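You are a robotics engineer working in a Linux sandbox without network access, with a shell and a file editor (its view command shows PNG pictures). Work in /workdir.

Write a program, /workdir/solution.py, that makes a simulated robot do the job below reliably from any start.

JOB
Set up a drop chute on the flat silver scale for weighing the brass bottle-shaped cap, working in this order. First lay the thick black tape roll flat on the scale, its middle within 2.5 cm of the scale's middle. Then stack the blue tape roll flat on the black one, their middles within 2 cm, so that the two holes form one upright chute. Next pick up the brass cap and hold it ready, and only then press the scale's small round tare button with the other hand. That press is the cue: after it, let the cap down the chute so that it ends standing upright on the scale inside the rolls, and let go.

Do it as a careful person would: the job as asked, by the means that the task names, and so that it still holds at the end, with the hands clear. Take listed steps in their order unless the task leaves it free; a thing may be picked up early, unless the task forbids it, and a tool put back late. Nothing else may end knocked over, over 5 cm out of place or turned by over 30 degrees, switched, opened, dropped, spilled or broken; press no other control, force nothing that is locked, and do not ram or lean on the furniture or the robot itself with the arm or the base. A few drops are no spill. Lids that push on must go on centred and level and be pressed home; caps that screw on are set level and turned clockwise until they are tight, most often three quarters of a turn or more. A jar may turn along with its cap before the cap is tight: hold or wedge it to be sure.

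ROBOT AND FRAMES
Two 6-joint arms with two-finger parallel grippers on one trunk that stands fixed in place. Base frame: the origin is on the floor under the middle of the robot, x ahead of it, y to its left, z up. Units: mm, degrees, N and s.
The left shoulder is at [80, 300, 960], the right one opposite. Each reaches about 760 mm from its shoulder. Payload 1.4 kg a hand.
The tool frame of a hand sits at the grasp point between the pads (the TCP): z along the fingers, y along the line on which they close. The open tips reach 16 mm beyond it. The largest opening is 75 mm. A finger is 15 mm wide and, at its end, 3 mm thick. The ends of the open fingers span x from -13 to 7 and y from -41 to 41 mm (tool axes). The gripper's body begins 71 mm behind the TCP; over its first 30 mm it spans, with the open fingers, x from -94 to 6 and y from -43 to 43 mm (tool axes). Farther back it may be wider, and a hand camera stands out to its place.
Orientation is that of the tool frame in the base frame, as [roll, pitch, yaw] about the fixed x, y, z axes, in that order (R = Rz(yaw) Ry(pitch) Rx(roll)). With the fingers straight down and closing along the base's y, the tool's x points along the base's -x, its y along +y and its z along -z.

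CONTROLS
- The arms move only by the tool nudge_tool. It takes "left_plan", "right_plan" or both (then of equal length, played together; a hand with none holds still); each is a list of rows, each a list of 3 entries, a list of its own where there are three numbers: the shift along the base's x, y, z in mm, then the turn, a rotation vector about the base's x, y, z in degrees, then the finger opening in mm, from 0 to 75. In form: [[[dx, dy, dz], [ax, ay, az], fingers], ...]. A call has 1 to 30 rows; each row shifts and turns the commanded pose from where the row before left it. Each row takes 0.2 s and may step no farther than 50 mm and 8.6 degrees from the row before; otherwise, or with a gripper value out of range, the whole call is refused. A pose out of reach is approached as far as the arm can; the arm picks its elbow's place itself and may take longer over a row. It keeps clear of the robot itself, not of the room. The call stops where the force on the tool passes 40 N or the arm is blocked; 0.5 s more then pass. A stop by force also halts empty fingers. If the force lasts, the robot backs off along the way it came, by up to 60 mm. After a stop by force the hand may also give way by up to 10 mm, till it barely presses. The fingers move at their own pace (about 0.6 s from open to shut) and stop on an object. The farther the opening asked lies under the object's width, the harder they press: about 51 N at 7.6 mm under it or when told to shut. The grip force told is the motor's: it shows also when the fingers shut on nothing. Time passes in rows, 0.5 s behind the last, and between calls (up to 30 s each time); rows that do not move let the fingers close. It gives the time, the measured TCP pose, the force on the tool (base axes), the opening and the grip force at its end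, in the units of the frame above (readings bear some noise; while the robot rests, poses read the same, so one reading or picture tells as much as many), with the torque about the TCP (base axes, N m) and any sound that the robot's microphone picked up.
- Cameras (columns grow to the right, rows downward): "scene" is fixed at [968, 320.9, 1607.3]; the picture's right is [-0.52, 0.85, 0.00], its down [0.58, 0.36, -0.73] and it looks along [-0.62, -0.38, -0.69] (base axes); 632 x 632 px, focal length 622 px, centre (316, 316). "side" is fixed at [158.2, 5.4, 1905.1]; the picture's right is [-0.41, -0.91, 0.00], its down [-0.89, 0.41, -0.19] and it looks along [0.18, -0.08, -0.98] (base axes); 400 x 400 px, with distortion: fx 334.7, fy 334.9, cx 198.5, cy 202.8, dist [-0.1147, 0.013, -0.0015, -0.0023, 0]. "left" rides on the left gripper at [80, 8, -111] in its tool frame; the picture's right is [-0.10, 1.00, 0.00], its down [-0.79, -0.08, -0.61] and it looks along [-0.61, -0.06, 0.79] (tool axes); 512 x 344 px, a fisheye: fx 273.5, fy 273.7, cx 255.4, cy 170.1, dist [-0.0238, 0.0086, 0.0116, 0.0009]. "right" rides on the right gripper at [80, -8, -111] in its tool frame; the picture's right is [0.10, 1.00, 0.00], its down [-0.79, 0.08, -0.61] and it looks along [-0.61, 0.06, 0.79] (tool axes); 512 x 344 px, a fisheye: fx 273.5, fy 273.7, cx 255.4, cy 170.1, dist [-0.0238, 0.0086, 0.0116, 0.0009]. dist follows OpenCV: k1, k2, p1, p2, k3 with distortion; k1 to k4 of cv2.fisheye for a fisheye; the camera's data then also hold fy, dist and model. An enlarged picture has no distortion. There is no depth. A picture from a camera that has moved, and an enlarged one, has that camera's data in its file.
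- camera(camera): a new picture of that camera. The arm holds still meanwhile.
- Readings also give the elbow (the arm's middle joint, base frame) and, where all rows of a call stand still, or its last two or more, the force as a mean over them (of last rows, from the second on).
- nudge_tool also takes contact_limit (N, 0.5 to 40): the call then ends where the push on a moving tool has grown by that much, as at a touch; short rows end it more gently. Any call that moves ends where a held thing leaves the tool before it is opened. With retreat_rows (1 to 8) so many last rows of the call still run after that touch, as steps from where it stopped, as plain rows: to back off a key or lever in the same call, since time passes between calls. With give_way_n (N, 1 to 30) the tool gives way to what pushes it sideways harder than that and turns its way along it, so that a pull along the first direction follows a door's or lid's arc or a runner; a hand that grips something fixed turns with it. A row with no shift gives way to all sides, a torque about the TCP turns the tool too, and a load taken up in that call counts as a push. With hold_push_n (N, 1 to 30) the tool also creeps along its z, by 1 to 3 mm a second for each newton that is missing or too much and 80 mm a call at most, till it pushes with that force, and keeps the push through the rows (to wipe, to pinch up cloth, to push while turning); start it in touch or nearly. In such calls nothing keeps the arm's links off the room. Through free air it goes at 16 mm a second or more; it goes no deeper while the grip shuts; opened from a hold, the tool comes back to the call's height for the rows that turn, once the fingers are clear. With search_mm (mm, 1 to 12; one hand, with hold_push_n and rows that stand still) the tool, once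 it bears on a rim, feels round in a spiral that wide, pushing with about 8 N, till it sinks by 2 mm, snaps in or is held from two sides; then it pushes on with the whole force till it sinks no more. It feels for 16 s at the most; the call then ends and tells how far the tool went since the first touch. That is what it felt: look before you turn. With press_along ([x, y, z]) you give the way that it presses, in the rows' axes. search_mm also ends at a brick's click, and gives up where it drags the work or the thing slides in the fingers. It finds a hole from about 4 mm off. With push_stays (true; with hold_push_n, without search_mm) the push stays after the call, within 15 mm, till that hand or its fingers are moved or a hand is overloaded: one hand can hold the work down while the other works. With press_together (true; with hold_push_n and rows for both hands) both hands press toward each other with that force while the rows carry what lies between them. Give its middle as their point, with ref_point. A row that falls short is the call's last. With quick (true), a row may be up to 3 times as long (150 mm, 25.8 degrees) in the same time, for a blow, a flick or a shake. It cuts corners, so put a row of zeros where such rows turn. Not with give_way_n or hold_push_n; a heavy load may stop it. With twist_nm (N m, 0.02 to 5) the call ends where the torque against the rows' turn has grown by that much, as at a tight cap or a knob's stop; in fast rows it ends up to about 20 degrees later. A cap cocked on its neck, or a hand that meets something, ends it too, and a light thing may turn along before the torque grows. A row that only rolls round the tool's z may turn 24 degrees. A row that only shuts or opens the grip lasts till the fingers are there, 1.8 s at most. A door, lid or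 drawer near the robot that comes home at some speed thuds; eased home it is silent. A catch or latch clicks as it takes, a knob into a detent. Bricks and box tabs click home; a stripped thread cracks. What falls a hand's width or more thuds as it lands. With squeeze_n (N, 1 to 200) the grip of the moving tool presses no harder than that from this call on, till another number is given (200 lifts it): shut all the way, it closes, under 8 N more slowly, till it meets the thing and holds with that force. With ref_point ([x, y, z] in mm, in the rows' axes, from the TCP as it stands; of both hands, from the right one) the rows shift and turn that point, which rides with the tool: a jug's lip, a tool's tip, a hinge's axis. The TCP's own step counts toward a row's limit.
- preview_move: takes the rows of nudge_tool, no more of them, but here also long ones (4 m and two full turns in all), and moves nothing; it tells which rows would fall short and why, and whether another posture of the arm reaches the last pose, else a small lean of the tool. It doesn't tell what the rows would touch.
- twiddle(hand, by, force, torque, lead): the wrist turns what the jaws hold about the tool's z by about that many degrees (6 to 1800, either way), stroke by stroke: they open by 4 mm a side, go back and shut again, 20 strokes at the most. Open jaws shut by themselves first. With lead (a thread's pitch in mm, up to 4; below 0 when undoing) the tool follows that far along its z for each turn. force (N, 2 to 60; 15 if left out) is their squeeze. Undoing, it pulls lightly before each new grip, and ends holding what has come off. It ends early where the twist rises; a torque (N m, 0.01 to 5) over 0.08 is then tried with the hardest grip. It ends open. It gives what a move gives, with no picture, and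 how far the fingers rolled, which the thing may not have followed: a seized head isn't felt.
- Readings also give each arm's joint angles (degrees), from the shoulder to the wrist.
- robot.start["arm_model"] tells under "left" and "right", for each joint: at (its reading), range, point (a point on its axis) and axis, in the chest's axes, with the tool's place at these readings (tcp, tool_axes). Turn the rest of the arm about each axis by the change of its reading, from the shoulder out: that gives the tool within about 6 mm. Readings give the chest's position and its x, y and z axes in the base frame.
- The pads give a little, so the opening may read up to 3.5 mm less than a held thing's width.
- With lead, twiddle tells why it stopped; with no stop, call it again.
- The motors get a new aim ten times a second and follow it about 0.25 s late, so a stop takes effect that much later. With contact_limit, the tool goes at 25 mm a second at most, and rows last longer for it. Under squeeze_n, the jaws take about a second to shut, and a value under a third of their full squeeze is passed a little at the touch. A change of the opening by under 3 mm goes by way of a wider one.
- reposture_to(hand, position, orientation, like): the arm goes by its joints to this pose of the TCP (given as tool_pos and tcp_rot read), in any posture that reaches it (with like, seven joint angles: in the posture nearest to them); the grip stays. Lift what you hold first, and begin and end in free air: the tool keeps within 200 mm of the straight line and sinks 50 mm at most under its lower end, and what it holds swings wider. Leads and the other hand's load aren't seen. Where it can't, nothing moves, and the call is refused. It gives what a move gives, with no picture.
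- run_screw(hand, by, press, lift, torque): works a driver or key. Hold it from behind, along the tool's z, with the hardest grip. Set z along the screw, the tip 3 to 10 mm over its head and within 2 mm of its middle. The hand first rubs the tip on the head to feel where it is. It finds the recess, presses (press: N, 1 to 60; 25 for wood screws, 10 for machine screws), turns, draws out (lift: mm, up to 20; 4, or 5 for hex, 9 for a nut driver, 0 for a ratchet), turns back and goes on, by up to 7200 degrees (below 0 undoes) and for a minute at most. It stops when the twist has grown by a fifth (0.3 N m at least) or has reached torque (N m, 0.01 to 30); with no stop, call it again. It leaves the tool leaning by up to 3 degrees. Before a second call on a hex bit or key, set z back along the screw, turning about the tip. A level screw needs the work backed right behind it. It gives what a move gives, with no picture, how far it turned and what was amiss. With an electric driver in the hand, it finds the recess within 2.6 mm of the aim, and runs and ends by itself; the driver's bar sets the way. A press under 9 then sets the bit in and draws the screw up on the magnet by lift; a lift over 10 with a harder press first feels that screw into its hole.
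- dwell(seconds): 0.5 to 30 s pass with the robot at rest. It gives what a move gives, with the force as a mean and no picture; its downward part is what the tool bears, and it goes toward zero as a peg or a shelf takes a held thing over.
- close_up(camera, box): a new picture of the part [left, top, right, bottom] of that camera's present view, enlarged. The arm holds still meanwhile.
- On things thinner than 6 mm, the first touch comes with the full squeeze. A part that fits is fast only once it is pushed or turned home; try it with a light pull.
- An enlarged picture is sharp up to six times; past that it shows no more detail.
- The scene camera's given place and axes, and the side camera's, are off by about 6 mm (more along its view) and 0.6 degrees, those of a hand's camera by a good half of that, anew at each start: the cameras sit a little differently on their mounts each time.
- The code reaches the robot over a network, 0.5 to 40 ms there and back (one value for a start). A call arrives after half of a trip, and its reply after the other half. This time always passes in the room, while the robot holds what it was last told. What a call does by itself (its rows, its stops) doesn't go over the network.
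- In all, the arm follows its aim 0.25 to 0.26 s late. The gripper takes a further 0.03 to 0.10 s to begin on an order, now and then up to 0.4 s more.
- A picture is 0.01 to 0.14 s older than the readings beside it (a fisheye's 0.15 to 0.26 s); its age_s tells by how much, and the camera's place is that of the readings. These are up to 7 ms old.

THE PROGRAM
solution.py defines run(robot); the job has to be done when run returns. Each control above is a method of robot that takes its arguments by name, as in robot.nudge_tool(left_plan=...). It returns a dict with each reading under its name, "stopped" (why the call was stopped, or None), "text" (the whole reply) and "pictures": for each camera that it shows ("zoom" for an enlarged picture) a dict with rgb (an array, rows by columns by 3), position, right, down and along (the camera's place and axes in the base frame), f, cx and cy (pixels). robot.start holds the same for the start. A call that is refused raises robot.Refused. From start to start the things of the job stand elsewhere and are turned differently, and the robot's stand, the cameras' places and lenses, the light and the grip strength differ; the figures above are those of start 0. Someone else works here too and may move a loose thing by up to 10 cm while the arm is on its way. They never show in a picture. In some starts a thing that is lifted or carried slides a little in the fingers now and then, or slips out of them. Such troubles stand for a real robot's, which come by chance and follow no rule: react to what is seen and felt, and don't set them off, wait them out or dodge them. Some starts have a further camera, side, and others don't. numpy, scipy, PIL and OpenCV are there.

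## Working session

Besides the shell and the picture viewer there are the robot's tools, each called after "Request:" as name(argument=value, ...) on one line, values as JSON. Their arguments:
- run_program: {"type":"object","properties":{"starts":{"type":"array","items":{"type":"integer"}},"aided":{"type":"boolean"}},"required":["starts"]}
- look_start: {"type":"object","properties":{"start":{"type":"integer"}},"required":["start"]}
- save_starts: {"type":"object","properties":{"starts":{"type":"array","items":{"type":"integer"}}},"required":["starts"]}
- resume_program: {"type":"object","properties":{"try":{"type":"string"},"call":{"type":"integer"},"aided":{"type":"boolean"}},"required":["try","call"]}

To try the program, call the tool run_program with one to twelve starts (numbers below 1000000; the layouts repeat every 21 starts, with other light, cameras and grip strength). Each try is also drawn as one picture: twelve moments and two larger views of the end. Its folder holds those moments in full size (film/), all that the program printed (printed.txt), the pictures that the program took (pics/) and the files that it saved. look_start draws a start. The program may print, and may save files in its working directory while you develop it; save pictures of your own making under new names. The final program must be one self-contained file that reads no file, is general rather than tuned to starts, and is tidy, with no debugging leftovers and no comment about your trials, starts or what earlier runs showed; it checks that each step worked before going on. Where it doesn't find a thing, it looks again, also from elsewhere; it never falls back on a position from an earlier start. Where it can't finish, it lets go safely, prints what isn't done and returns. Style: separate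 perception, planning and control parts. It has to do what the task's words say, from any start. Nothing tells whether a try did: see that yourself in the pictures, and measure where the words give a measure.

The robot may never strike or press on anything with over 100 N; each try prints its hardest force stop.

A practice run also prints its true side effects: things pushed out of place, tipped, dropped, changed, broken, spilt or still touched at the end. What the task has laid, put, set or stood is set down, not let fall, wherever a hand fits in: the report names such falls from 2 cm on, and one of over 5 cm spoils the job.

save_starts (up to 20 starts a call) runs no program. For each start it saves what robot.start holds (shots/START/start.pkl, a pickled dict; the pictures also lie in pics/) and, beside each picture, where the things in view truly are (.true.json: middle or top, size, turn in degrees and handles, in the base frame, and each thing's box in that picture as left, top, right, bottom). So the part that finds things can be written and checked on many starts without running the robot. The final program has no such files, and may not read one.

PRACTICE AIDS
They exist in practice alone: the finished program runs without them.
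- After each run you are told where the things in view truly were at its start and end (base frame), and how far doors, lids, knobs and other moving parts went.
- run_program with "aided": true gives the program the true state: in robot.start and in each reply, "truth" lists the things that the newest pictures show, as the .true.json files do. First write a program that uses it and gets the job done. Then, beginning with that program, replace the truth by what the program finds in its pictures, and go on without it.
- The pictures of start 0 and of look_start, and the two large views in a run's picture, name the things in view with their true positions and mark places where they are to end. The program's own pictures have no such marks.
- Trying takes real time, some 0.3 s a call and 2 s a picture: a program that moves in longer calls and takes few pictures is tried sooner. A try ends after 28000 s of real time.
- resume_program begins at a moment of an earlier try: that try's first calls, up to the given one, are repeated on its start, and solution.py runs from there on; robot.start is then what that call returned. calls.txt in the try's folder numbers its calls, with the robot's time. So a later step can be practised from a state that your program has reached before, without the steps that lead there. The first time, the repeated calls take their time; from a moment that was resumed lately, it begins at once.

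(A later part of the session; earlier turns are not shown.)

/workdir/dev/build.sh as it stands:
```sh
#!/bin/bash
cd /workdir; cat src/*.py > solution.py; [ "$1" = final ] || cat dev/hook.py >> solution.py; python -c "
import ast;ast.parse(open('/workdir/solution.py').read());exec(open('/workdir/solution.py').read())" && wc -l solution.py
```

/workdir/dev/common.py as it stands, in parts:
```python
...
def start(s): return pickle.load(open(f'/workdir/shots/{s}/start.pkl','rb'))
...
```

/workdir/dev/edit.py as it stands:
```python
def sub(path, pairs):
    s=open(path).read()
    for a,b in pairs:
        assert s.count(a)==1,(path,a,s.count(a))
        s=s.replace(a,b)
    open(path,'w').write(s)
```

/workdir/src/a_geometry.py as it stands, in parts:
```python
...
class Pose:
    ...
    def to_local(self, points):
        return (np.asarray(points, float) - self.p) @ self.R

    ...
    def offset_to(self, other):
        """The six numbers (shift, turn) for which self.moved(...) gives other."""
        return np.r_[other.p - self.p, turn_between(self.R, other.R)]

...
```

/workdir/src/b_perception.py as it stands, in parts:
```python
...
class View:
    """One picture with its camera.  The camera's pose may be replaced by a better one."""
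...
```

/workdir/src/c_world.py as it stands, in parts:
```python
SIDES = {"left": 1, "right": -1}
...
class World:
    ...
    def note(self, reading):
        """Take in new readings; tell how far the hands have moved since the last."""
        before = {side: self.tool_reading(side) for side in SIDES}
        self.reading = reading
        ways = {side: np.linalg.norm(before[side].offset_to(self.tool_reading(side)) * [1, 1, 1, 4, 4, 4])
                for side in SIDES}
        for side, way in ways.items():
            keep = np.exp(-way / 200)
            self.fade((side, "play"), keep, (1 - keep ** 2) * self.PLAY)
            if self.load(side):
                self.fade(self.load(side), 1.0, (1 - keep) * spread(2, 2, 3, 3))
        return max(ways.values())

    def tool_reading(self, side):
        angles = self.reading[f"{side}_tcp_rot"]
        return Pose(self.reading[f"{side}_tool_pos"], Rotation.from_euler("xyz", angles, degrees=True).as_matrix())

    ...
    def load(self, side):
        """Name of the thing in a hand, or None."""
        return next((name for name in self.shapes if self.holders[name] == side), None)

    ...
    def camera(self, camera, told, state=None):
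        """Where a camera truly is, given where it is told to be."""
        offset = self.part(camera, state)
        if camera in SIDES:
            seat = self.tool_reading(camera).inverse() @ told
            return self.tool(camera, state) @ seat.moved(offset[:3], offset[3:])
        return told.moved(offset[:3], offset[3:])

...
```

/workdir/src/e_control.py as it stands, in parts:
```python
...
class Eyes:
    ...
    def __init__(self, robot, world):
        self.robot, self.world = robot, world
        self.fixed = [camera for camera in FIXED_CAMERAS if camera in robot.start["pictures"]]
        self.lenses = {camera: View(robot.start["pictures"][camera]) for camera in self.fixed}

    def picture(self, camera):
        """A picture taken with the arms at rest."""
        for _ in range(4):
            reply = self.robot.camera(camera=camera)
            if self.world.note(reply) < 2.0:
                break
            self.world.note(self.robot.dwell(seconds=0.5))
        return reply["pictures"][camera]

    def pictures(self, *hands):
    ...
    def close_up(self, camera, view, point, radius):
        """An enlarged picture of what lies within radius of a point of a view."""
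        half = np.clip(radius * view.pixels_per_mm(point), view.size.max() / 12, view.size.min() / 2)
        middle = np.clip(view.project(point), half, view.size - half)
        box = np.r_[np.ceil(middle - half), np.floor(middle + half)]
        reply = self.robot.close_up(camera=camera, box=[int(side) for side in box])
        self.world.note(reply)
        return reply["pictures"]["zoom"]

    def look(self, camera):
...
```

Request:
run_program(starts=[3,8,11,14,15,18], aided=true)

```text
start 3: the program ran to its end; ended at 4 s after 1 calls; force stops 0; side effects: none; picture: runs/013_start3/film.png
truly, at the start (base frame, mm): duct tape middle [522.0, 449.0, 924.0], turned 103.0 degrees; parts scale middle [487.0, 117.0, 909.0], turned 175.0 degrees; masking tape middle [473.0, -150.0, 912.0], turned 175.0 degrees; brass master cap middle [533.0, 298.0, 939.0], turned -80.0 degrees; parts scale tare button middle [440.0, 208.0, 919.0], slid to -0.0 (shut 0.0, open 2.0); count button middle [290.0, 690.0, 984.0], slid to -0.0 (shut 0.0, open 4.0); park button middle [290.0, 760.0, 984.0], slid to -0.0 (shut 0.0, open 4.0); ring lift switch middle [410.0, 690.0, 987.0], turned to 0.0 degrees (shut 0.0, open 60.0); red light switch middle [410.0, 790.0, 987.0], turned to 60.0 degrees (shut 0.0, open 60.0); right start button middle [685.0, -255.0, 962.0], slid to -0.0 (shut 0.0, open 4.0); pocket tray middle [718.0, -460.0, 915.0], turned -93.0 degrees; air pressure knob middle [410.0, 900.0, 986.0], turned to 180.0 degrees (shut 0.0, open 270.0)
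truly, at the end (base frame, mm): duct tape middle [522.0, 449.0, 924.0], turned 103.0 degrees; parts scale middle [487.0, 117.0, 909.0], turned 175.0 degrees; masking tape middle [473.0, -150.0, 912.0], turned 175.0 degrees; brass master cap middle [533.0, 298.0, 939.0], turned -80.0 degrees; parts scale tare button middle [440.0, 208.0, 919.0], slid to -0.0 (shut 0.0, open 2.0); count button middle [290.0, 690.0, 984.0], slid to -0.0 (shut 0.0, open 4.0); park button middle [290.0, 760.0, 984.0], slid to -0.0 (shut 0.0, open 4.0); ring lift switch middle [410.0, 690.0, 987.0], turned to 0.0 degrees (shut 0.0, open 60.0); red light switch middle [410.0, 790.0, 987.0], turned to 60.0 degrees (shut 0.0, open 60.0); right start button middle [685.0, -255.0, 962.0], slid to -0.0 (shut 0.0, open 4.0); pocket tray middle [718.0, -460.0, 915.0], turned -93.0 degrees; air pressure knob middle [410.0, 900.0, 986.0], turned to 180.0 degrees (shut 0.0, open 270.0)
truly, parts that move: parts scale tare button slides from 0 (shut) to 2 (open) mm: -0 at the start, -0 to -0 on the way, -0 at the end; count button slides from 0 (shut) to 4 (open) mm: -0 at the start, -0 to -0 on the way, -0 at the end; park button slides from 0 (shut) to 4 (open) mm: -0 at the start, -0 to -0 on the way, -0 at the end; ring lift switch turns from 0 (shut) to 60 (open) degrees: 0 at the start, 0 to 0 on the way, 0 at the end; red light switch turns from 0 (shut) to 60 (open) degrees: 60 at the start, 60 to 60 on the way, 60 at the end; right start button slides from 0 (shut) to 4 (open) mm: -0 at the start, -0 to -0 on the way, -0 at the end; air pressure knob turns from 0 (shut) to 270 (open) degrees: 180 at the start, 180 to 180 on the way, 180 at the end
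", line 1374, in find
    zoom = self.world.view(camera, self.close_up(camera, view, here[0].middle, shape.size + 30))
                                   ~~~~~~~~~~~~~^^^^^^^^^^^^^^^^^^^^^^^^^^^^^^^^^^^^^^^^^^^^^^^
  File "solution.py", line 1338, in close_up
    self.world.note(reply)
    ~~~~~~~~~~~~~~~^^^^^^^
  File "solution.py", line 789, in note
    ways = {side: np.linalg.norm(before[side].offset_to(self.tool_reading(side)) * [1, 1, 1, 4, 4, 4])
                                                        ~~~~~~~~~~~~~~~~~^^^^^^
  File "solution.py", line 799, in tool_reading
    angles = self.reading[f"{side}_tcp_rot"]
             ~~~~~~~~~~~~^^^^^^^^^^^^^^^^^^^
KeyError: 'left_tcp_rot'

calls 1 real 10

start 8: the program ran to its end; ended at 4 s after 1 calls; force stops 0; side effects: none; picture: runs/013_start8/film.png
truly, at the start (base frame, mm): duct tape middle [543.0, 279.0, 924.0], turned 121.0 degrees; parts scale middle [536.0, -17.0, 909.0], turned 16.0 degrees; masking tape middle [457.0, -333.0, 912.0], turned -67.0 degrees; brass master cap middle [688.0, 66.0, 939.0], turned -127.0 degrees; parts scale tare button middle [613.0, -84.0, 919.0], slid to -0.0 (shut 0.0, open 2.0); ring lift switch middle [360.0, 640.0, 987.0], turned to 0.0 degrees (shut 0.0, open 60.0); count button middle [240.0, 640.0, 984.0], slid to -0.0 (shut 0.0, open 4.0); left start button middle [635.0, 205.0, 962.0], slid to -0.0 (shut 0.0, open 4.0); gauge plunger middle [395.0, -790.0, 1152.0], slid to -0.0 (shut 0.0, open 32.0); park button middle [240.0, 710.0, 984.0], slid to -0.0 (shut 0.0, open 4.0); right start button middle [635.0, -305.0, 962.0], slid to -0.0 (shut 0.0, open 4.0); red light switch middle [360.0, 740.0, 987.0], turned to 60.0 degrees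 (shut 0.0, open 60.0)
truly, at the end (base frame, mm): duct tape middle [543.0, 279.0, 924.0], turned 121.0 degrees; parts scale middle [536.0, -17.0, 909.0], turned 16.0 degrees; masking tape middle [457.0, -333.0, 912.0], turned -67.0 degrees; brass master cap middle [688.0, 66.0, 939.0], turned -127.0 degrees; parts scale tare button middle [613.0, -84.0, 919.0], slid to -0.0 (shut 0.0, open 2.0); ring lift switch middle [360.0, 640.0, 987.0], turned to 0.0 degrees (shut 0.0, open 60.0); count button middle [240.0, 640.0, 984.0], slid to -0.0 (shut 0.0, open 4.0); left start button middle [635.0, 205.0, 962.0], slid to -0.0 (shut 0.0, open 4.0); gauge plunger middle [395.0, -790.0, 1152.0], slid to -0.0 (shut 0.0, open 32.0); park button middle [240.0, 710.0, 984.0], slid to -0.0 (shut 0.0, open 4.0); right start button middle [635.0, -305.0, 962.0], slid to -0.0 (shut 0.0, open 4.0); red light switch middle [360.0, 740.0, 987.0], turned to 60.0 degrees (shut 0.0, open 60.0)
truly, parts that move: parts scale tare button slides from 0 (shut) to 2 (open) mm: -0 at the start, -0 to -0 on the way, -0 at the end; ring lift switch turns from 0 (shut) to 60 (open) degrees: 0 at the start, 0 to 0 on the way, 0 at the end; count button slides from 0 (shut) to 4 (open) mm: -0 at the start, -0 to -0 on the way, -0 at the end; left start button slides from 0 (shut) to 4 (open) mm: -0 at the start, -0 to -0 on the way, -0 at the end; gauge plunger slides from 0 (shut) to 32 (open) mm: -0 at the start, -0 to -0 on the way, -0 at the end; park button slides from 0 (shut) to 4 (open) mm: -0 at the start, -0 to -0 on the way, -0 at the end; right start button slides from 0 (shut) to 4 (open) mm: -0 at the start, -0 to -0 on the way, -0 at the end; red light switch turns from 0 (shut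) to 60 (open) degrees: 60 at the start, 60 to 60 on the way, 60 at the end
", line 1374, in find
    zoom = self.world.view(camera, self.close_up(camera, view, here[0].middle, shape.size + 30))
                                   ~~~~~~~~~~~~~^^^^^^^^^^^^^^^^^^^^^^^^^^^^^^^^^^^^^^^^^^^^^^^
  File "solution.py", line 1338, in close_up
    self.world.note(reply)
    ~~~~~~~~~~~~~~~^^^^^^^
  File "solution.py", line 789, in note
    ways = {side: np.linalg.norm(before[side].offset_to(self.tool_reading(side)) * [1, 1, 1, 4, 4, 4])
                                                        ~~~~~~~~~~~~~~~~~^^^^^^
  File "solution.py", line 799, in tool_reading
    angles = self.reading[f"{side}_tcp_rot"]
             ~~~~~~~~~~~~^^^^^^^^^^^^^^^^^^^
KeyError: 'left_tcp_rot'

calls 1 real 9

start 11: the program ran to its end; ended at 4 s after 1 calls; force stops 0; side effects: none; picture: runs/013_start11/film.png
truly, at the start (base frame, mm): duct tape middle [436.0, 210.0, 924.0], turned 150.0 degrees; parts scale middle [501.0, -76.0, 909.0], turned -113.0 degrees; masking tape middle [527.0, -296.0, 912.0], turned -163.0 degrees; brass master cap middle [732.0, 165.0, 939.0], turned 77.0 degrees; parts scale tare button middle [400.0, -94.0, 919.0], slid to -0.0 (shut 0.0, open 2.0); left start button middle [685.0, 355.0, 962.0], slid to -0.0 (shut 0.0, open 4.0); right start button middle [685.0, -155.0, 962.0], slid to -0.0 (shut 0.0, open 4.0); pocket tray middle [718.0, -360.0, 915.0], turned -93.0 degrees; count button middle [290.0, 790.0, 984.0], slid to -0.0 (shut 0.0, open 4.0); ring lift switch middle [410.0, 790.0, 987.0], turned to 0.0 degrees (shut 0.0, open 60.0)
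truly, at the end (base frame, mm): duct tape middle [436.0, 210.0, 924.0], turned 150.0 degrees; parts scale middle [501.0, -76.0, 909.0], turned -113.0 degrees; masking tape middle [527.0, -296.0, 912.0], turned -163.0 degrees; brass master cap middle [732.0, 165.0, 939.0], turned 77.0 degrees; parts scale tare button middle [400.0, -94.0, 919.0], slid to -0.0 (shut 0.0, open 2.0); left start button middle [685.0, 355.0, 962.0], slid to -0.0 (shut 0.0, open 4.0); right start button middle [685.0, -155.0, 962.0], slid to -0.0 (shut 0.0, open 4.0); pocket tray middle [718.0, -360.0, 915.0], turned -93.0 degrees; count button middle [290.0, 790.0, 984.0], slid to -0.0 (shut 0.0, open 4.0); ring lift switch middle [410.0, 790.0, 987.0], turned to 0.0 degrees (shut 0.0, open 60.0)
truly, parts that move: parts scale tare button slides from 0 (shut) to 2 (open) mm: -0 at the start, -0 to -0 on the way, -0 at the end; left start button slides from 0 (shut) to 4 (open) mm: -0 at the start, -0 to -0 on the way, -0 at the end; right start button slides from 0 (shut) to 4 (open) mm: -0 at the start, -0 to -0 on the way, -0 at the end; count button slides from 0 (shut) to 4 (open) mm: -0 at the start, -0 to -0 on the way, -0 at the end; ring lift switch turns from 0 (shut) to 60 (open) degrees: 0 at the start, 0 to 0 on the way, 0 at the end
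", line 1374, in find
    zoom = self.world.view(camera, self.close_up(camera, view, here[0].middle, shape.size + 30))
                                   ~~~~~~~~~~~~~^^^^^^^^^^^^^^^^^^^^^^^^^^^^^^^^^^^^^^^^^^^^^^^
  File "solution.py", line 1338, in close_up
    self.world.note(reply)
    ~~~~~~~~~~~~~~~^^^^^^^
  File "solution.py", line 789, in note
    ways = {side: np.linalg.norm(before[side].offset_to(self.tool_reading(side)) * [1, 1, 1, 4, 4, 4])
                                                        ~~~~~~~~~~~~~~~~~^^^^^^
  File "solution.py", line 799, in tool_reading
    angles = self.reading[f"{side}_tcp_rot"]
             ~~~~~~~~~~~~^^^^^^^^^^^^^^^^^^^
KeyError: 'left_tcp_rot'

calls 1 real 9

start 14: the program ran to its end; ended at 2 s after 1 calls; force stops 0; side effects: none; picture: runs/013_start14/film.png
truly, at the start (base frame, mm): duct tape middle [536.0, 209.0, 924.0], turned -161.0 degrees; parts scale middle [544.0, -96.0, 909.0], turned -97.0 degrees; masking tape middle [507.0, -362.0, 912.0], turned 26.0 degrees; brass master cap middle [582.0, 45.0, 939.0], turned -14.0 degrees; parts scale tare button middle [452.0, -140.0, 919.0], slid to -0.0 (shut 0.0, open 2.0); left start button middle [685.0, 305.0, 962.0], slid to -0.0 (shut 0.0, open 4.0); right start button middle [685.0, -205.0, 962.0], slid to -0.0 (shut 0.0, open 4.0); pocket tray middle [718.0, -410.0, 915.0], turned -93.0 degrees
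truly, at the end (base frame, mm): duct tape middle [536.0, 209.0, 924.0], turned -161.0 degrees; parts scale middle [544.0, -96.0, 909.0], turned -97.0 degrees; masking tape middle [507.0, -362.0, 912.0], turned 26.0 degrees; brass master cap middle [582.0, 45.0, 939.0], turned -14.0 degrees; parts scale tare button middle [452.0, -140.0, 919.0], slid to -0.0 (shut 0.0, open 2.0); left start button middle [685.0, 305.0, 962.0], slid to -0.0 (shut 0.0, open 4.0); right start button middle [685.0, -205.0, 962.0], slid to -0.0 (shut 0.0, open 4.0); pocket tray middle [718.0, -410.0, 915.0], turned -93.0 degrees
truly, parts that move: parts scale tare button slides from 0 (shut) to 2 (open) mm: -0 at the start, -0 to -0 on the way, -0 at the end; left start button slides from 0 (shut) to 4 (open) mm: -0 at the start, -0 to -0 on the way, -0 at the end; right start button slides from 0 (shut) to 4 (open) mm: -0 at the start, -0 to -0 on the way, -0 at the end
", line 1374, in find
    zoom = self.world.view(camera, self.close_up(camera, view, here[0].middle, shape.size + 30))
                                   ~~~~~~~~~~~~~^^^^^^^^^^^^^^^^^^^^^^^^^^^^^^^^^^^^^^^^^^^^^^^
  File "solution.py", line 1338, in close_up
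    self.world.note(reply)
    ~~~~~~~~~~~~~~~^^^^^^^
  File "solution.py", line 789, in note
    ways = {side: np.linalg.norm(before[side].offset_to(self.tool_reading(side)) * [1, 1, 1, 4, 4, 4])
                                                        ~~~~~~~~~~~~~~~~~^^^^^^
  File "solution.py", line 799, in tool_reading
    angles = self.reading[f"{side}_tcp_rot"]
             ~~~~~~~~~~~~^^^^^^^^^^^^^^^^^^^
KeyError: 'left_tcp_rot'

calls 1 real 5

start 15: the program ran to its end; ended at 3 s after 1 calls; force stops 0; side effects: none; picture: runs/013_start15/film.png
truly, at the start (base frame, mm): duct tape middle [518.0, 34.0, 924.0], turned 178.0 degrees; parts scale middle [491.0, -198.0, 909.0], turned -87.0 degrees; masking tape middle [556.0, -446.0, 912.0], turned -93.0 degrees; brass master cap middle [644.0, -37.0, 939.0], turned 90.0 degrees; parts scale tare button middle [408.0, -257.0, 919.0], slid to -0.0 (shut 0.0, open 2.0); right start button middle [685.0, -305.0, 962.0], slid to -0.0 (shut 0.0, open 4.0); left start button middle [685.0, 205.0, 962.0], slid to -0.0 (shut 0.0, open 4.0)
truly, at the end (base frame, mm): duct tape middle [518.0, 34.0, 924.0], turned 178.0 degrees; parts scale middle [491.0, -198.0, 909.0], turned -87.0 degrees; masking tape middle [556.0, -446.0, 912.0], turned -93.0 degrees; brass master cap middle [644.0, -37.0, 939.0], turned 90.0 degrees; parts scale tare button middle [408.0, -257.0, 919.0], slid to -0.0 (shut 0.0, open 2.0); right start button middle [685.0, -305.0, 962.0], slid to -0.0 (shut 0.0, open 4.0); left start button middle [685.0, 205.0, 962.0], slid to -0.0 (shut 0.0, open 4.0)
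truly, parts that move: parts scale tare button slides from 0 (shut) to 2 (open) mm: -0 at the start, -0 to -0 on the way, -0 at the end; right start button slides from 0 (shut) to 4 (open) mm: -0 at the start, -0 to -0 on the way, -0 at the end; left start button slides from 0 (shut) to 4 (open) mm: -0 at the start, -0 to -0 on the way, -0 at the end
", line 1374, in find
    zoom = self.world.view(camera, self.close_up(camera, view, here[0].middle, shape.size + 30))
                                   ~~~~~~~~~~~~~^^^^^^^^^^^^^^^^^^^^^^^^^^^^^^^^^^^^^^^^^^^^^^^
  File "solution.py", line 1338, in close_up
    self.world.note(reply)
    ~~~~~~~~~~~~~~~^^^^^^^
  File "solution.py", line 789, in note
    ways = {side: np.linalg.norm(before[side].offset_to(self.tool_reading(side)) * [1, 1, 1, 4, 4, 4])
                                                        ~~~~~~~~~~~~~~~~~^^^^^^
  File "solution.py", line 799, in tool_reading
    angles = self.reading[f"{side}_tcp_rot"]
             ~~~~~~~~~~~~^^^^^^^^^^^^^^^^^^^
KeyError: 'left_tcp_rot'

calls 1 real 5

start 18: the program ran to its end; ended at 4 s after 1 calls; force stops 0; side effects: none; picture: runs/013_start18/film.png
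truly, at the start (base frame, mm): duct tape middle [555.0, 302.0, 924.0], turned 126.0 degrees; parts scale middle [574.0, 51.0, 909.0], turned -29.0 degrees; masking tape middle [471.0, -310.0, 912.0], turned -159.0 degrees; brass master cap middle [769.0, 211.0, 939.0], turned 18.0 degrees; parts scale tare button middle [580.0, -51.0, 919.0], slid to -0.0 (shut 0.0, open 2.0); right start button middle [685.0, -255.0, 962.0], slid to -0.0 (shut 0.0, open 4.0); left start button middle [685.0, 255.0, 962.0], slid to -0.0 (shut 0.0, open 4.0); count button middle [290.0, 690.0, 984.0], slid to -0.0 (shut 0.0, open 4.0); ring lift switch middle [410.0, 690.0, 987.0], turned to 0.0 degrees (shut 0.0, open 60.0); pocket tray middle [718.0, -460.0, 915.0], turned -93.0 degrees
truly, at the end (base frame, mm): duct tape middle [555.0, 302.0, 924.0], turned 126.0 degrees; parts scale middle [574.0, 51.0, 909.0], turned -29.0 degrees; masking tape middle [471.0, -310.0, 912.0], turned -159.0 degrees; brass master cap middle [769.0, 211.0, 939.0], turned 18.0 degrees; parts scale tare button middle [580.0, -51.0, 919.0], slid to -0.0 (shut 0.0, open 2.0); right start button middle [685.0, -255.0, 962.0], slid to -0.0 (shut 0.0, open 4.0); left start button middle [685.0, 255.0, 962.0], slid to -0.0 (shut 0.0, open 4.0); count button middle [290.0, 690.0, 984.0], slid to -0.0 (shut 0.0, open 4.0); ring lift switch middle [410.0, 690.0, 987.0], turned to 0.0 degrees (shut 0.0, open 60.0); pocket tray middle [718.0, -460.0, 915.0], turned -93.0 degrees
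truly, parts that move: parts scale tare button slides from 0 (shut) to 2 (open) mm: -0 at the start, -0 to -0 on the way, -0 at the end; right start button slides from 0 (shut) to 4 (open) mm: -0 at the start, -0 to -0 on the way, -0 at the end; left start button slides from 0 (shut) to 4 (open) mm: -0 at the start, -0 to -0 on the way, -0 at the end; count button slides from 0 (shut) to 4 (open) mm: -0 at the start, -0 to -0 on the way, -0 at the end; ring lift switch turns from 0 (shut) to 60 (open) degrees: 0 at the start, 0 to 0 on the way, 0 at the end
", line 1374, in find
    zoom = self.world.view(camera, self.close_up(camera, view, here[0].middle, shape.size + 30))
                                   ~~~~~~~~~~~~~^^^^^^^^^^^^^^^^^^^^^^^^^^^^^^^^^^^^^^^^^^^^^^^
  File "solution.py", line 1338, in close_up
    self.world.note(reply)
    ~~~~~~~~~~~~~~~^^^^^^^
  File "solution.py", line 789, in note
    ways = {side: np.linalg.norm(before[side].offset_to(self.tool_reading(side)) * [1, 1, 1, 4, 4, 4])
                                                        ~~~~~~~~~~~~~~~~~^^^^^^
  File "solution.py", line 799, in tool_reading
    angles = self.reading[f"{side}_tcp_rot"]
             ~~~~~~~~~~~~^^^^^^^^^^^^^^^^^^^
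KeyError: 'left_tcp_rot'

calls 1 real 9
```

```bash
cd /workdir && sed -n 360,439p src/a_geometry.py
```

```text
    def edges(self, eye):
        """The fingers' outline as the hand's own camera sees it."""
        rows = []
        for side in (1, -1):
            pad_front, pad_back, _, outer = self.finger(side, [-46, -36, -20, -11, 4, 15.5])
            lines = [(outer[k], outer[k + 1], count) for k, count in enumerate([5, 8, 5, 8, 6])]
            lines.append((outer[5], pad_front[5], 6))
            if self.opening > 40:
                lines += [(pad_back[k + 1], pad_back[k], count) for k, count in [(2, 5), (3, 8), (4, 6)]]
            rows += [line_probes(*(a, b)[::side], DARK, count) for a, b, count in lines]
        return np.vstack(rows)


def axis_turns(axis, angles):
    """Rotation matrices about one axis for an array of angles."""
    k = np.cross(np.eye(3), axis)
    a = np.radians(angles)[..., None, None]
    return np.eye(3) + np.sin(a) * k + (1 - np.cos(a)) * (k @ k)


class Chain:
    """Kinematics of one arm as its readings tell it.  All methods take stacks of postures."""
    JOINTS = [0, 1, 3, 4, 5, 6]
    STIFFNESS = np.array([110.0, 110.0, 110.0, 14.0, 14.0, 14.0])       # N m per radian
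    GIRTH = box_points((-32, 32), (-32, 32), (-32, 32), 64)

    def __init__(self, model, chest):
        self.at, self.limits = (np.array(model[key])[self.JOINTS] for key in ("at", "range"))
        self.points = chest.to_world(np.array(model["point"])[self.JOINTS])
        self.axes = unit(np.array(model["axis"])[self.JOINTS]) @ chest.R.T
        self.tool = chest @ Pose(model["tcp"], Rotation.from_matrix(np.transpose(model["tool_axes"])).as_matrix())
        self.shoulder = self.points[0]

    def forward(self, q):
        """Tool positions and attitudes, and the joints' points and axes."""
        R, shift = np.broadcast_to(np.eye(3), q.shape[:-1] + (3, 3)), np.zeros(q.shape[:-1] + (3,))
        points, axes = [], []
        for k, (point, axis) in enumerate(zip(self.points, self.axes)):
            points.append(R @ point + shift)
            axes.append(R @ axis)
            R = R @ axis_turns(axis, q[..., k] - self.at[k])
            shift = points[-1] - R @ point
        return R @ self.tool.p + shift, R @ self.tool.R, np.stack(points, -2), np.stack(axes, -2)

    def pose(self, q):
        return Pose(*self.forward(q)[:2])

    def inverse(self, p, R):
        """Elbow-up postures for a stack of tool poses, and whether each pose was reached."""
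        q = np.tile([0.0, 25.0, 75.0, 55.0, 90.0, 0.0], (len(p), 1))
        q[:, 0] = bearing((p - 150 * R[:, :, 2] - self.shoulder).T) * self.axes[0, 2]
        for _ in range(14):
            now, attitude, points, axes = self.forward(q)
            twist = 0.5 * np.cross(attitude, R, axis=1).sum(2)
            miss = np.c_[p - now, 200 * twist]
            slope = np.concatenate([np.cross(axes, now[:, None] - points), 200 * axes], 2)
            step = np.degrees(np.linalg.solve(slope @ slope.transpose(0, 2, 1) + 30 * np.eye(6),
                                              slope @ miss[:, :, None])[:, :, 0])
            q += step * np.minimum(1, 25 / (np.abs(step).max(1, keepdims=True) + 1e-9))
            q[:, 2] = np.maximum(q[:, 2], 4.0)
        return q, (np.linalg.norm(miss, axis=1) < 0.5) & (np.einsum("kij,kij->k", attitude, R) > 2.9)

    def yielding(self, q, point):
        """How far the soft joints' aim must lie beyond the hand to press a point straight down by 1 N."""
        _, _, points, axes = self.forward(q)
        torques = np.cross(axes, point - points) @ -UP / 1000
        return self.pose(q).offset_to(self.pose(q + np.degrees(torques / self.STIFFNESS)))

    def slack(self, q):
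        """Degrees to the nearest joint limit; an almost straight elbow counts as a limit."""
        slack = np.minimum(q - self.limits[:, 0], self.limits[:, 1] - q).min(-1)
        return np.minimum(slack, (q[..., 2] - 12) / 2)


def attitude(azimuth, tilt):
    """Tool attitude with level fingers that lean by tilt from straight down towards azimuth."""
    return (axis_turns(UP, np.asarray(azimuth, float)) @ axis_turns(np.array([0, -1.0, 0]), np.asarray(tilt, float))
            @ np.diag([-1.0, 1.0, -1.0]))
```

```bash
cd /workdir && ls runs/011_start18 | head -20; grep -n "robot.camera\|close_up(" -A3 runs/011_start18/solution.py 2>/dev/null | head -40; cat dev/edit.py; head -20 runs/011_start18/calls.txt
```

```text
calls.txt
film
film.png
log.txt
o006_scene.jpg
o006_side.jpg
o009_left.jpg
o012_right.jpg
o013_scene.jpg
o016_scene.jpg
o017_left.jpg
o020_scene.jpg
o021_left.jpg
o024_left.jpg
o028_scene.jpg
o029_left.jpg
o034_scene.jpg
o039_scene.jpg
o040_left.jpg
o043_scene.jpg
1250:        return self.robot.camera(camera=camera)["pictures"][camera]
1251-
1252:    def close_up(self, camera, view, point, radius):
1253-        """An enlarged picture of what lies within radius of a point of a view."""
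1254-        half = np.clip(radius * view.pixels_per_mm(point), view.size.max() / 12, view.size.min() / 2)
1255-        middle = np.clip(view.project(point), half, view.size - half)
--
1257:        return self.robot.close_up(camera=camera, box=[int(side) for side in box])["pictures"]["zoom"]
1258-
1259-    def look(self, camera):
1260-        return self.world.observe(camera, self.picture(camera))
--
1265:        return self.world.observe(camera, self.close_up(camera, view, point, radius))
1266-
1267-    def stances(self, shape):
1268-        """How a thing may rest, as far as its outline tells: first as it should, then as after a fall."""
--
1288:                zoom = self.world.view(camera, self.close_up(camera, view, here[0].middle, shape.size + 25))
1289-                sightings = [track(zoom, thing, spread(3, 3, 2, 2), others) for thing in here]
1290-                best = max(filter(None, sightings), key=lambda sighting: sighting.support, default=None)
1291-                if best and best.support > SURE:
def sub(path, pairs):
    s=open(path).read()
    for a,b in pairs:
        assert s.count(a)==1,(path,a,s.count(a))
        s=s.replace(a,b)
    open(path,'w').write(s)
1 1.5 s close_up
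2 4.4 s close_up
3 12.4 s close_up
4 13.5 s close_up
5 17.1 s close_up
6 20.5 s close_up
7 24.0 s nudge_tool
8 26.4 s nudge_tool
9 26.4 s camera
10 30.1 s nudge_tool
11 32.5 s nudge_tool
12 32.5 s camera
13 33.0 s camera
14 35.1 s nudge_tool
15 38.4 s nudge_tool
16 38.5 s camera
17 38.7 s camera
18 41.0 s nudge_tool
19 42.5 s nudge_tool
20 42.6 s camera
```

```bash
cd /workdir && cat > solution.py <<'E'
def run(robot):
    r = robot.camera(camera="left")
    print([k for k in r], r["text"][:600])
    print({k: v for k, v in r["pictures"]["left"].items() if k != "rgb"})
    r = robot.dwell(seconds=0.5)
    print([k for k in r])
    r = robot.nudge_tool(left_plan=[[[0, 0, 10], [0, 0, 0], 75]])
    print([k for k in r], list(r["pictures"]))
E
```

```text
(no output)
```

Request:
run_program(starts=[15], aided=true)

```text
start 15: the program ran to its end; ended at 2 s after 3 calls; force stops 0; side effects: none; picture: runs/014_start15/film.png
truly, at the start (base frame, mm): duct tape middle [518.0, 34.0, 924.0], turned 178.0 degrees; parts scale middle [491.0, -198.0, 909.0], turned -87.0 degrees; masking tape middle [556.0, -446.0, 912.0], turned -93.0 degrees; brass master cap middle [644.0, -37.0, 939.0], turned 90.0 degrees; parts scale tare button middle [408.0, -257.0, 919.0], slid to -0.0 (shut 0.0, open 2.0); right start button middle [685.0, -305.0, 962.0], slid to -0.0 (shut 0.0, open 4.0); left start button middle [685.0, 205.0, 962.0], slid to -0.0 (shut 0.0, open 4.0)
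truly, at the end (base frame, mm): duct tape middle [518.0, 34.0, 924.0], turned 178.0 degrees; parts scale middle [491.0, -198.0, 909.0], turned -87.0 degrees; masking tape middle [556.0, -446.0, 912.0], turned -93.0 degrees; brass master cap middle [644.0, -37.0, 939.0], turned 90.0 degrees; parts scale tare button middle [408.0, -257.0, 919.0], slid to -0.0 (shut 0.0, open 2.0); right start button middle [685.0, -305.0, 962.0], slid to -0.0 (shut 0.0, open 4.0); left start button middle [685.0, 205.0, 962.0], slid to -0.0 (shut 0.0, open 4.0)
truly, parts that move: parts scale tare button slides from 0 (shut) to 2 (open) mm: -0 at the start, -0 to -0 on the way, -0 at the end; right start button slides from 0 (shut) to 4 (open) mm: -0 at the start, -0 to -0 on the way, -0 at the end; left start button slides from 0 (shut) to 4 (open) mm: -0 at the start, -0 to -0 on the way, -0 at the end
['stopped', 'text', 'taken', 'truth', 'pictures'] taken
{'position': array([225.8, 308. , 995.1]), 'right': array([ 0.1058,  0.9944, -0.0065]), 'down': array([ 0.7784, -0.0788,  0.6228]), 'along': array([ 0.6187, -0.0708, -0.7824]), 'f': 273.5, 'cx': 255.4, 'cy': 170.1, 'fy': 273.7, 'dist': array([-0.0238,  0.0086,  0.0116,  0.0009]), 'model': 'fisheye', 'age_s': 0.236}
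['stopped', 'text', 't', 'left_tool_pos', 'left_tcp_rot', 'left_wrist_force', 'left_mean force', 'left_ft_torque', 'left_width', 'left_gripper_force', 'left_joint angles', 'left_elbow', 'right_tool_pos', 'right_tcp_rot', 'right_wrist_force', 'right_mean force', 'right_ft_torque', 'right_width', 'right_gripper_force', 'right_joint angles', 'right_elbow', 'chest position', 'chest axes', 'truth', 'pictures']
['stopped', 'text', 't', 'left_tool_pos', 'left_tcp_rot', 'left_wrist_force', 'left_ft_torque', 'left_width', 'left_gripper_force', 'left_joint angles', 'left_elbow', 'right_tool_pos', 'right_tcp_rot', 'right_wrist_force', 'right_ft_torque', 'right_width', 'right_gripper_force', 'right_joint angles', 'right_elbow', "left joints allow a turn about the tool's z of", 'chest position', 'chest axes', 'truth', 'pictures'] []
```

```bash
cd /workdir && python - <<'E'
import sys; sys.path.insert(0,'dev')
from edit import sub
sub('src/e_control.py', [
('''        self.lenses = {camera: View(robot.start["pictures"][camera]) for camera in self.fixed}
''','''        self.lenses = {camera: View(robot.start["pictures"][camera]) for camera in self.fixed}
        self.seats = {side: self.seat(side, robot.start["pictures"][side]) for side in SIDES}

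    def seat(self, side, picture):
        return self.world.tool_reading(side).to_local(picture["position"])
'''),
('''        """A picture taken with the arms at rest."""
        for _ in range(4):
            reply = self.robot.camera(camera=camera)
            if self.world.note(reply) < 2.0:
                break
            self.world.note(self.robot.dwell(seconds=0.5))
        return reply["pictures"][camera]
''','''        """A new picture; a hand's is taken again if the arm has crept since it was last read."""
        for _ in range(4):
            picture = self.robot.camera(camera=camera)["pictures"][camera]
            if camera not in SIDES or np.linalg.norm(self.seat(camera, picture) - self.seats[camera]) < 1.2:
                break
            self.world.note(self.robot.dwell(seconds=0.5))
        return picture
'''),
('''        reply = self.robot.close_up(camera=camera, box=[int(side) for side in box])
        self.world.note(reply)
        return reply["pictures"]["zoom"]
''','''        return self.robot.close_up(camera=camera, box=[int(side) for side in box])["pictures"]["zoom"]
''')])
sub('src/c_world.py', [
('''        """Take in new readings; tell how far the hands have moved since the last."""
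        before = {side: self.tool_reading(side) for side in SIDES}
        self.reading = reading
        ways = {side: np.linalg.norm(before[side].offset_to(self.tool_reading(side)) * [1, 1, 1, 4, 4, 4])
                for side in SIDES}
        for side, way in ways.items():
            keep''','''        """Take in new readings.  The farther a hand has moved, the less is known of its play and its load."""
        before = {side: self.tool_reading(side) for side in SIDES}
        self.reading = reading
        for side in SIDES:
            way = np.linalg.norm(before[side].offset_to(self.tool_reading(side)) * [1, 1, 1, 4, 4, 4])
            keep'''),
('''        return max(ways.values())
''','')])
E
dev/build.sh
```

```text
1850 solution.py
```

Request:
run_program(starts=[15], aided=true)

```text
start 15: the program ran to its end; ended at 245 s after 167 calls; force stops 0; side effects: none; picture: runs/015_start15/film.png
truly, at the start (base frame, mm): duct tape middle [518.0, 34.0, 924.0], turned 178.0 degrees; parts scale middle [491.0, -198.0, 909.0], turned -87.0 degrees; masking tape middle [556.0, -446.0, 912.0], turned -93.0 degrees; brass master cap middle [644.0, -37.0, 939.0], turned 90.0 degrees; parts scale tare button middle [408.0, -257.0, 919.0], slid to -0.0 (shut 0.0, open 2.0); right start button middle [685.0, -305.0, 962.0], slid to -0.0 (shut 0.0, open 4.0); left start button middle [685.0, 205.0, 962.0], slid to -0.0 (shut 0.0, open 4.0)
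truly, at the end (base frame, mm): duct tape middle [492.0, -197.0, 942.0], turned 151.0 degrees; parts scale middle [491.0, -198.0, 909.0], turned -87.0 degrees; masking tape middle [491.0, -196.0, 978.0], turned -65.0 degrees; brass master cap middle [493.0, -197.0, 957.0], turned 93.0 degrees; parts scale tare button middle [408.0, -257.0, 919.0], slid to -0.0 (shut 0.0, open 2.0); ring lift switch middle [410.0, 640.0, 987.0], turned to 0.0 degrees (shut 0.0, open 60.0); red light switch middle [410.0, 740.0, 987.0], turned to 60.0 degrees (shut 0.0, open 60.0); right start button middle [685.0, -305.0, 962.0], slid to -0.0 (shut 0.0, open 4.0); left start button middle [685.0, 205.0, 962.0], slid to -0.0 (shut 0.0, open 4.0)
truly, parts that move: parts scale tare button slides from 0 (shut) to 2 (open) mm: -0 at the start, -0 to 2 on the way, -0 at the end; right start button slides from 0 (shut) to 4 (open) mm: -0 at the start, -0 to -0 on the way, -0 at the end; left start button slides from 0 (shut) to 4 (open) mm: -0 at the start, -0 to -0 on the way, -0 at the end; ring lift switch turns from 0 (shut) to 60 (open) degrees: 0 at the start, 0 to 0 on the way, 0 at the end; red light switch turns from 0 (shut) to 60 (open) degrees: 60 at the start, 60 to 60 on the way, 60 at the end; count button slides from 0 (shut) to 4 (open) mm: -0 at the start, -0 to -0 on the way, -0 at the end; park button slides from 0 (shut) to 4 (open) mm: -0 at the start, -0 to -0 on the way, -0 at the end; gauge plunger slides from 0 (shut) to 32 (open) mm: -0 at the start, -0 to -0 on the way, -0 at the end
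Setback: the black roll has moved.
Done: the cap stands upright in the chute on the tared scale.
calls 167 real 319
```

```bash
cd /workdir && cut -c1-190 runs/015_start15/log.txt | grep -v " cmd " 
```

```text
  0 == prepare
  1 -- find  start button 1 True 5.8s
  2 -- find  start button 2 True 5.2s
  3 -- find  blue roll True 2.9s
  4 -- find  black roll True 2.7s
  5 -- find  brass cap True 2.1s
  6 -- find  scale True 10.8s
  6 LOOK scene   b1:0.89 b2:0.90 blu:0.99e[-6 -1 0]lean0/0 bla:1.00e[-5 -3 -0]lean0/0 bra:0.88e[-5 -4 -0]lean0/0 sca:0.97e[-5 -1 0]lean0/0 
  6 LOOK side   b1:0.96 b2:0.86 blu:0.94e[-6 -4 1]lean0/0 bla:0.95e[-4 -4 -0]lean0/0 bra:0.00e[-4 -5 -0]lean0/0 sca:0.96e[-5 -3 -0]lean0/0 
  9 LOOK left   b1:1.00 b2:0.87 blu:0.57e[-5 -2 1]lean0/0 bla:0.65 sca:0.75 corr [-2.2 -9.5 -7.3 0.1 4.7 -0.0]
 12 LOOK right   b1:0.83>[3 1 0] b2:1.00 blu:0.98>[4 0 -0] bla:0.81 sca:0.85>[3 -0 -0] corr [-3.8 5.9 -6.2 1.6 3.8 0.4]
 12 == survey
 13 LOOK scene   b1:0.89 b2:0.90 blu:0.98 bla:1.00 bra:0.85 sca:0.99 
 13 -- pick left black roll cost 0.05 at [538 74 943] az -23 tilt 55 roll -0 0.3s
 13 -- pick right black roll cost 0.02 at [488 68 937] az 43 tilt 45 roll 0 0.4s
 13 == take_hold right black roll
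 16 LOOK scene   b1:0.89 b2:0.90 blu:0.98 bla:0.00e[76 20 -0]lean0/0 bra:0.87 sca:0.98 
 17 LOOK right   b2:0.96 bla:0.00e[77 20 0]lean0/0 bra:1.00 corr [4.2 -5.1 -2.2 -1.2 0.5 -0.1]
 18 LOOK scene zoom  bla:0.00e[77 20 0]lean0/0 
 19 LOOK side zoom  bla:0.00e[77 20 0]lean0/0 
 22 == find_again black roll
 23 -- find  black roll True 9.5s
 23 !! take_hold right black roll Setback('the black roll has moved')
 23 == clear_hands
 25 == survey
 26 LOOK scene   b1:0.89 b2:0.90 blu:0.99 bra:0.86 sca:0.99 bla:0.98 
 26 -- pick left black roll cost 0.05 at [466 50 943] az -30 tilt 55 roll -0 0.3s
 26 -- pick right black roll cost 0.02 at [409 45 937] az 46 tilt 45 roll 0 0.5s
 26 == take_hold right black roll
 28 LOOK scene   b1:0.89 b2:0.90 blu:0.98 bra:0.85 sca:0.99 bla:0.96 
 29 LOOK right   b2:0.98 bra:1.00 bla:0.97 corr [-0.2 -0.4 -1.2 -0.3 -0.2 -0.1]
 33 LOOK scene   b1:0.89 b2:0.90 blu:0.98 bra:0.88 sca:0.99 bla:0.93 
 34 LOOK right   b2:1.00 bra:1.00 bla:0.97 corr [0.0 0.2 -0.2 -0.1 -0.1 -0.0]
 38 LOOK right   bra:0.97 bla:0.92 corr [-0.3 0.8 -0.2 -0.0 -0.0 0.1]
 42 LOOK scene   b1:0.89 b2:0.90 blu:0.98 bra:0.85 sca:0.99 bla:1.00>[-2 3 -2]e[-1 -2 -1]lean5/5 
 43 LOOK right   bra:0.98 bla:0.90e[-0 -1 0]lean5/5 corr [-0.6 -0.1 -0.3 -0.1 0.2 -0.0]
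 43 == set_down right scale
 43 -- place right [0.0 20.3 0.0] 0.1s
 45 LOOK scene   b1:0.89 b2:0.88 blu:0.98 bra:0.85 sca:1.00 bla:1.00e[-1 -2 -0]lean1/1 
 46 LOOK right   b1:0.98 b2:0.95 bla:0.98e[-1 -1 0]lean1/1 corr [0.1 0.9 -0.0 0.3 -0.0 0.2]
 52 LOOK right   b1:0.93 b2:0.97 bra:0.97 bla:0.91e[-1 -1 -1]lean0/0 corr [0.0 0.1 0.6 0.1 -0.1 -0.1]
 58 LOOK scene   b1:0.89 b2:0.90 blu:0.98 bra:0.86 sca:1.00 bla:0.90 
 59 LOOK right   b1:0.89 b2:0.97 bra:0.94 bla:0.99 corr [0.2 -0.2 0.2 0.0 -0.1 -0.0]
 60 == clear_hands
 60 == survey
 61 LOOK scene   b1:0.89 b2:0.90 blu:0.98 bra:0.85 sca:0.97 bla:0.94 
 61 -- pick left blue roll cost inf at [593 -473 924] az -126 tilt 20 roll 0 0.1s
 61 -- pick right blue roll cost 0.12 at [535 -488 923] az -24 tilt 35 roll -0 0.5s
 61 == take_hold right blue roll
 63 LOOK scene   b1:0.89 b2:0.88 blu:0.99 bra:0.87 sca:0.92 bla:0.89 
 64 LOOK right   b1:0.93 blu:1.00 corr [0.9 1.6 0.2 0.3 -0.2 -0.1]
 68 LOOK scene   b1:0.89 b2:0.88 blu:1.00 bra:0.86 sca:0.92 bla:0.89 
 69 LOOK right   b1:0.95 blu:0.99 corr [0.1 -0.6 -0.3 0.2 -0.1 -0.1]
 73 LOOK right   b1:0.96 blu:0.98 corr [-0.2 -1.0 -0.3 0.1 -0.1 -0.1]
 77 LOOK scene   b1:0.89 b2:0.88 blu:1.00e[-2 2 1]lean2/2 bra:0.85 sca:0.92 bla:0.88 
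 78 LOOK right   b1:0.93 blu:0.99e[-2 0 1]lean2/2 corr [-0.2 -0.2 -1.0 -0.1 0.0 -0.1]
 78 == set_down right black roll
 78 -- place right [0.1 6.4 0.0] 0.1s
 80 LOOK scene   b1:0.88 b2:0.88 blu:1.00e[-1 0 1]lean0/1 bra:0.84 sca:0.99 bla:0.86 
 81 LOOK right   b1:0.94 b2:1.00 blu:0.96e[-2 -0 0]lean1/1 bla:0.88 corr [-0.1 -1.5 0.2 -0.1 -0.1 -0.0]
 85 LOOK right   b1:0.96 b2:0.98 blu:0.96e[-2 -1 0]lean0/1 bra:0.75 corr [0.0 0.0 0.1 -0.0 -0.0 0.0]
 92 LOOK scene   b1:0.89 b2:0.88 blu:1.00 bra:0.90 sca:0.99 
 93 LOOK right   b1:0.96 b2:1.00 blu:0.99 bra:0.89 corr [0.1 0.3 0.7 0.1 -0.2 0.1]
 94 == clear_hands
 94 == survey
 95 LOOK scene   b1:0.89 b2:0.88 blu:1.00 bra:0.86 sca:0.99 
 95 -- touch right cost 0.19 at [401 -258 937] az 14 tilt 40 roll 0 0.5s
 95 -- touch left cost 0.26 at [400 -251 935] az -44 tilt 55 roll 0 0.2s
 95 -- pick left brass cap cost 0.19 at [638 -37 979] az -30 tilt 65 roll -0 0.1s
 95 -- pick right brass cap cost 0.11 at [638 -41 980] az 10 tilt 55 roll -0 0.2s
 95 == take_hold right brass cap
 98 LOOK scene   b1:0.89 b2:0.86 bra:0.83 sca:1.00 
 99 LOOK right   b2:0.97 bra:0.86 corr [0.1 -2.0 -0.9 -0.4 0.1 0.2]
101 LOOK scene   b1:0.88 b2:0.88 bra:0.86 sca:1.00 
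102 LOOK right   b2:1.00 bra:0.97 corr [-0.2 -0.6 -0.4 -0.1 0.0 0.0]
105 LOOK right   b2:0.95 bra:0.99 corr [-0.6 -0.1 -0.3 0.1 -0.0 -0.0]
108 LOOK scene   b1:0.89 b2:0.88 bra:0.89e[-1 -3 -0]lean2/2 sca:1.00 
109 LOOK right   b2:1.00 bra:0.98e[-1 -3 0]lean2/2 corr [-0.5 -0.1 0.1 -0.0 0.1 0.0]
109 == press_tare right left
110 == hold_ready right left
110 -- touch left cost 0.26 at [400 -251 935] az -44 tilt 55 roll 0 0.2s
114 LOOK scene   b1:0.89 b2:0.88 blu:1.00 bra:0.84e[-2 -2 1]lean2/2 sca:0.78 
122 LOOK left   blu:0.98 bra:0.94e[-1 -3 1]lean2/2 sca:0.76 bla:0.66 corr [-4.9 5.0 -6.3 0.9 0.3 -0.4]
134 LOOK left   blu:0.94 bra:1.00e[-2 -3 1]lean1/2 sca:0.61 bla:0.64 corr [0.2 0.4 -0.4 -0.1 -0.0 -0.1]
143 LOOK left   blu:0.85 bra:1.00e[-2 -3 1]lean1/2 sca:0.57 bla:0.71 corr [0.1 -0.4 -0.2 -0.0 0.0 0.1]
149 == set_down right blue roll
149 -- place right [0.1 13.3 0.0] 0.1s
151 LOOK scene   b1:0.89 b2:0.88 blu:1.00 bra:0.86e[-1 -2 -0]lean1/2 sca:1.00 
152 LOOK right   b1:0.92 b2:1.00 bra:0.91e[-1 -2 0]lean1/2 corr [0.0 0.2 -0.1 0.1 -0.0 0.0]
157 LOOK right   b1:0.95 b2:0.94 blu:0.86 bra:-e[-2 -1 1]lean0/1 corr [-0.1 -0.7 0.6 0.1 -0.1 -0.1]
163 LOOK scene   b1:0.89 b2:0.88 blu:0.97 bra:0.76 sca:1.00 
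164 LOOK right   b1:0.95 b2:0.98 blu:0.99 bra:0.73 corr [0.1 0.2 -0.1 -0.1 -0.1 -0.0]
165 == clear_hands
166 == survey
167 LOOK scene   b1:0.89 b2:0.90 blu:0.98 bra:0.89 sca:0.99 
```

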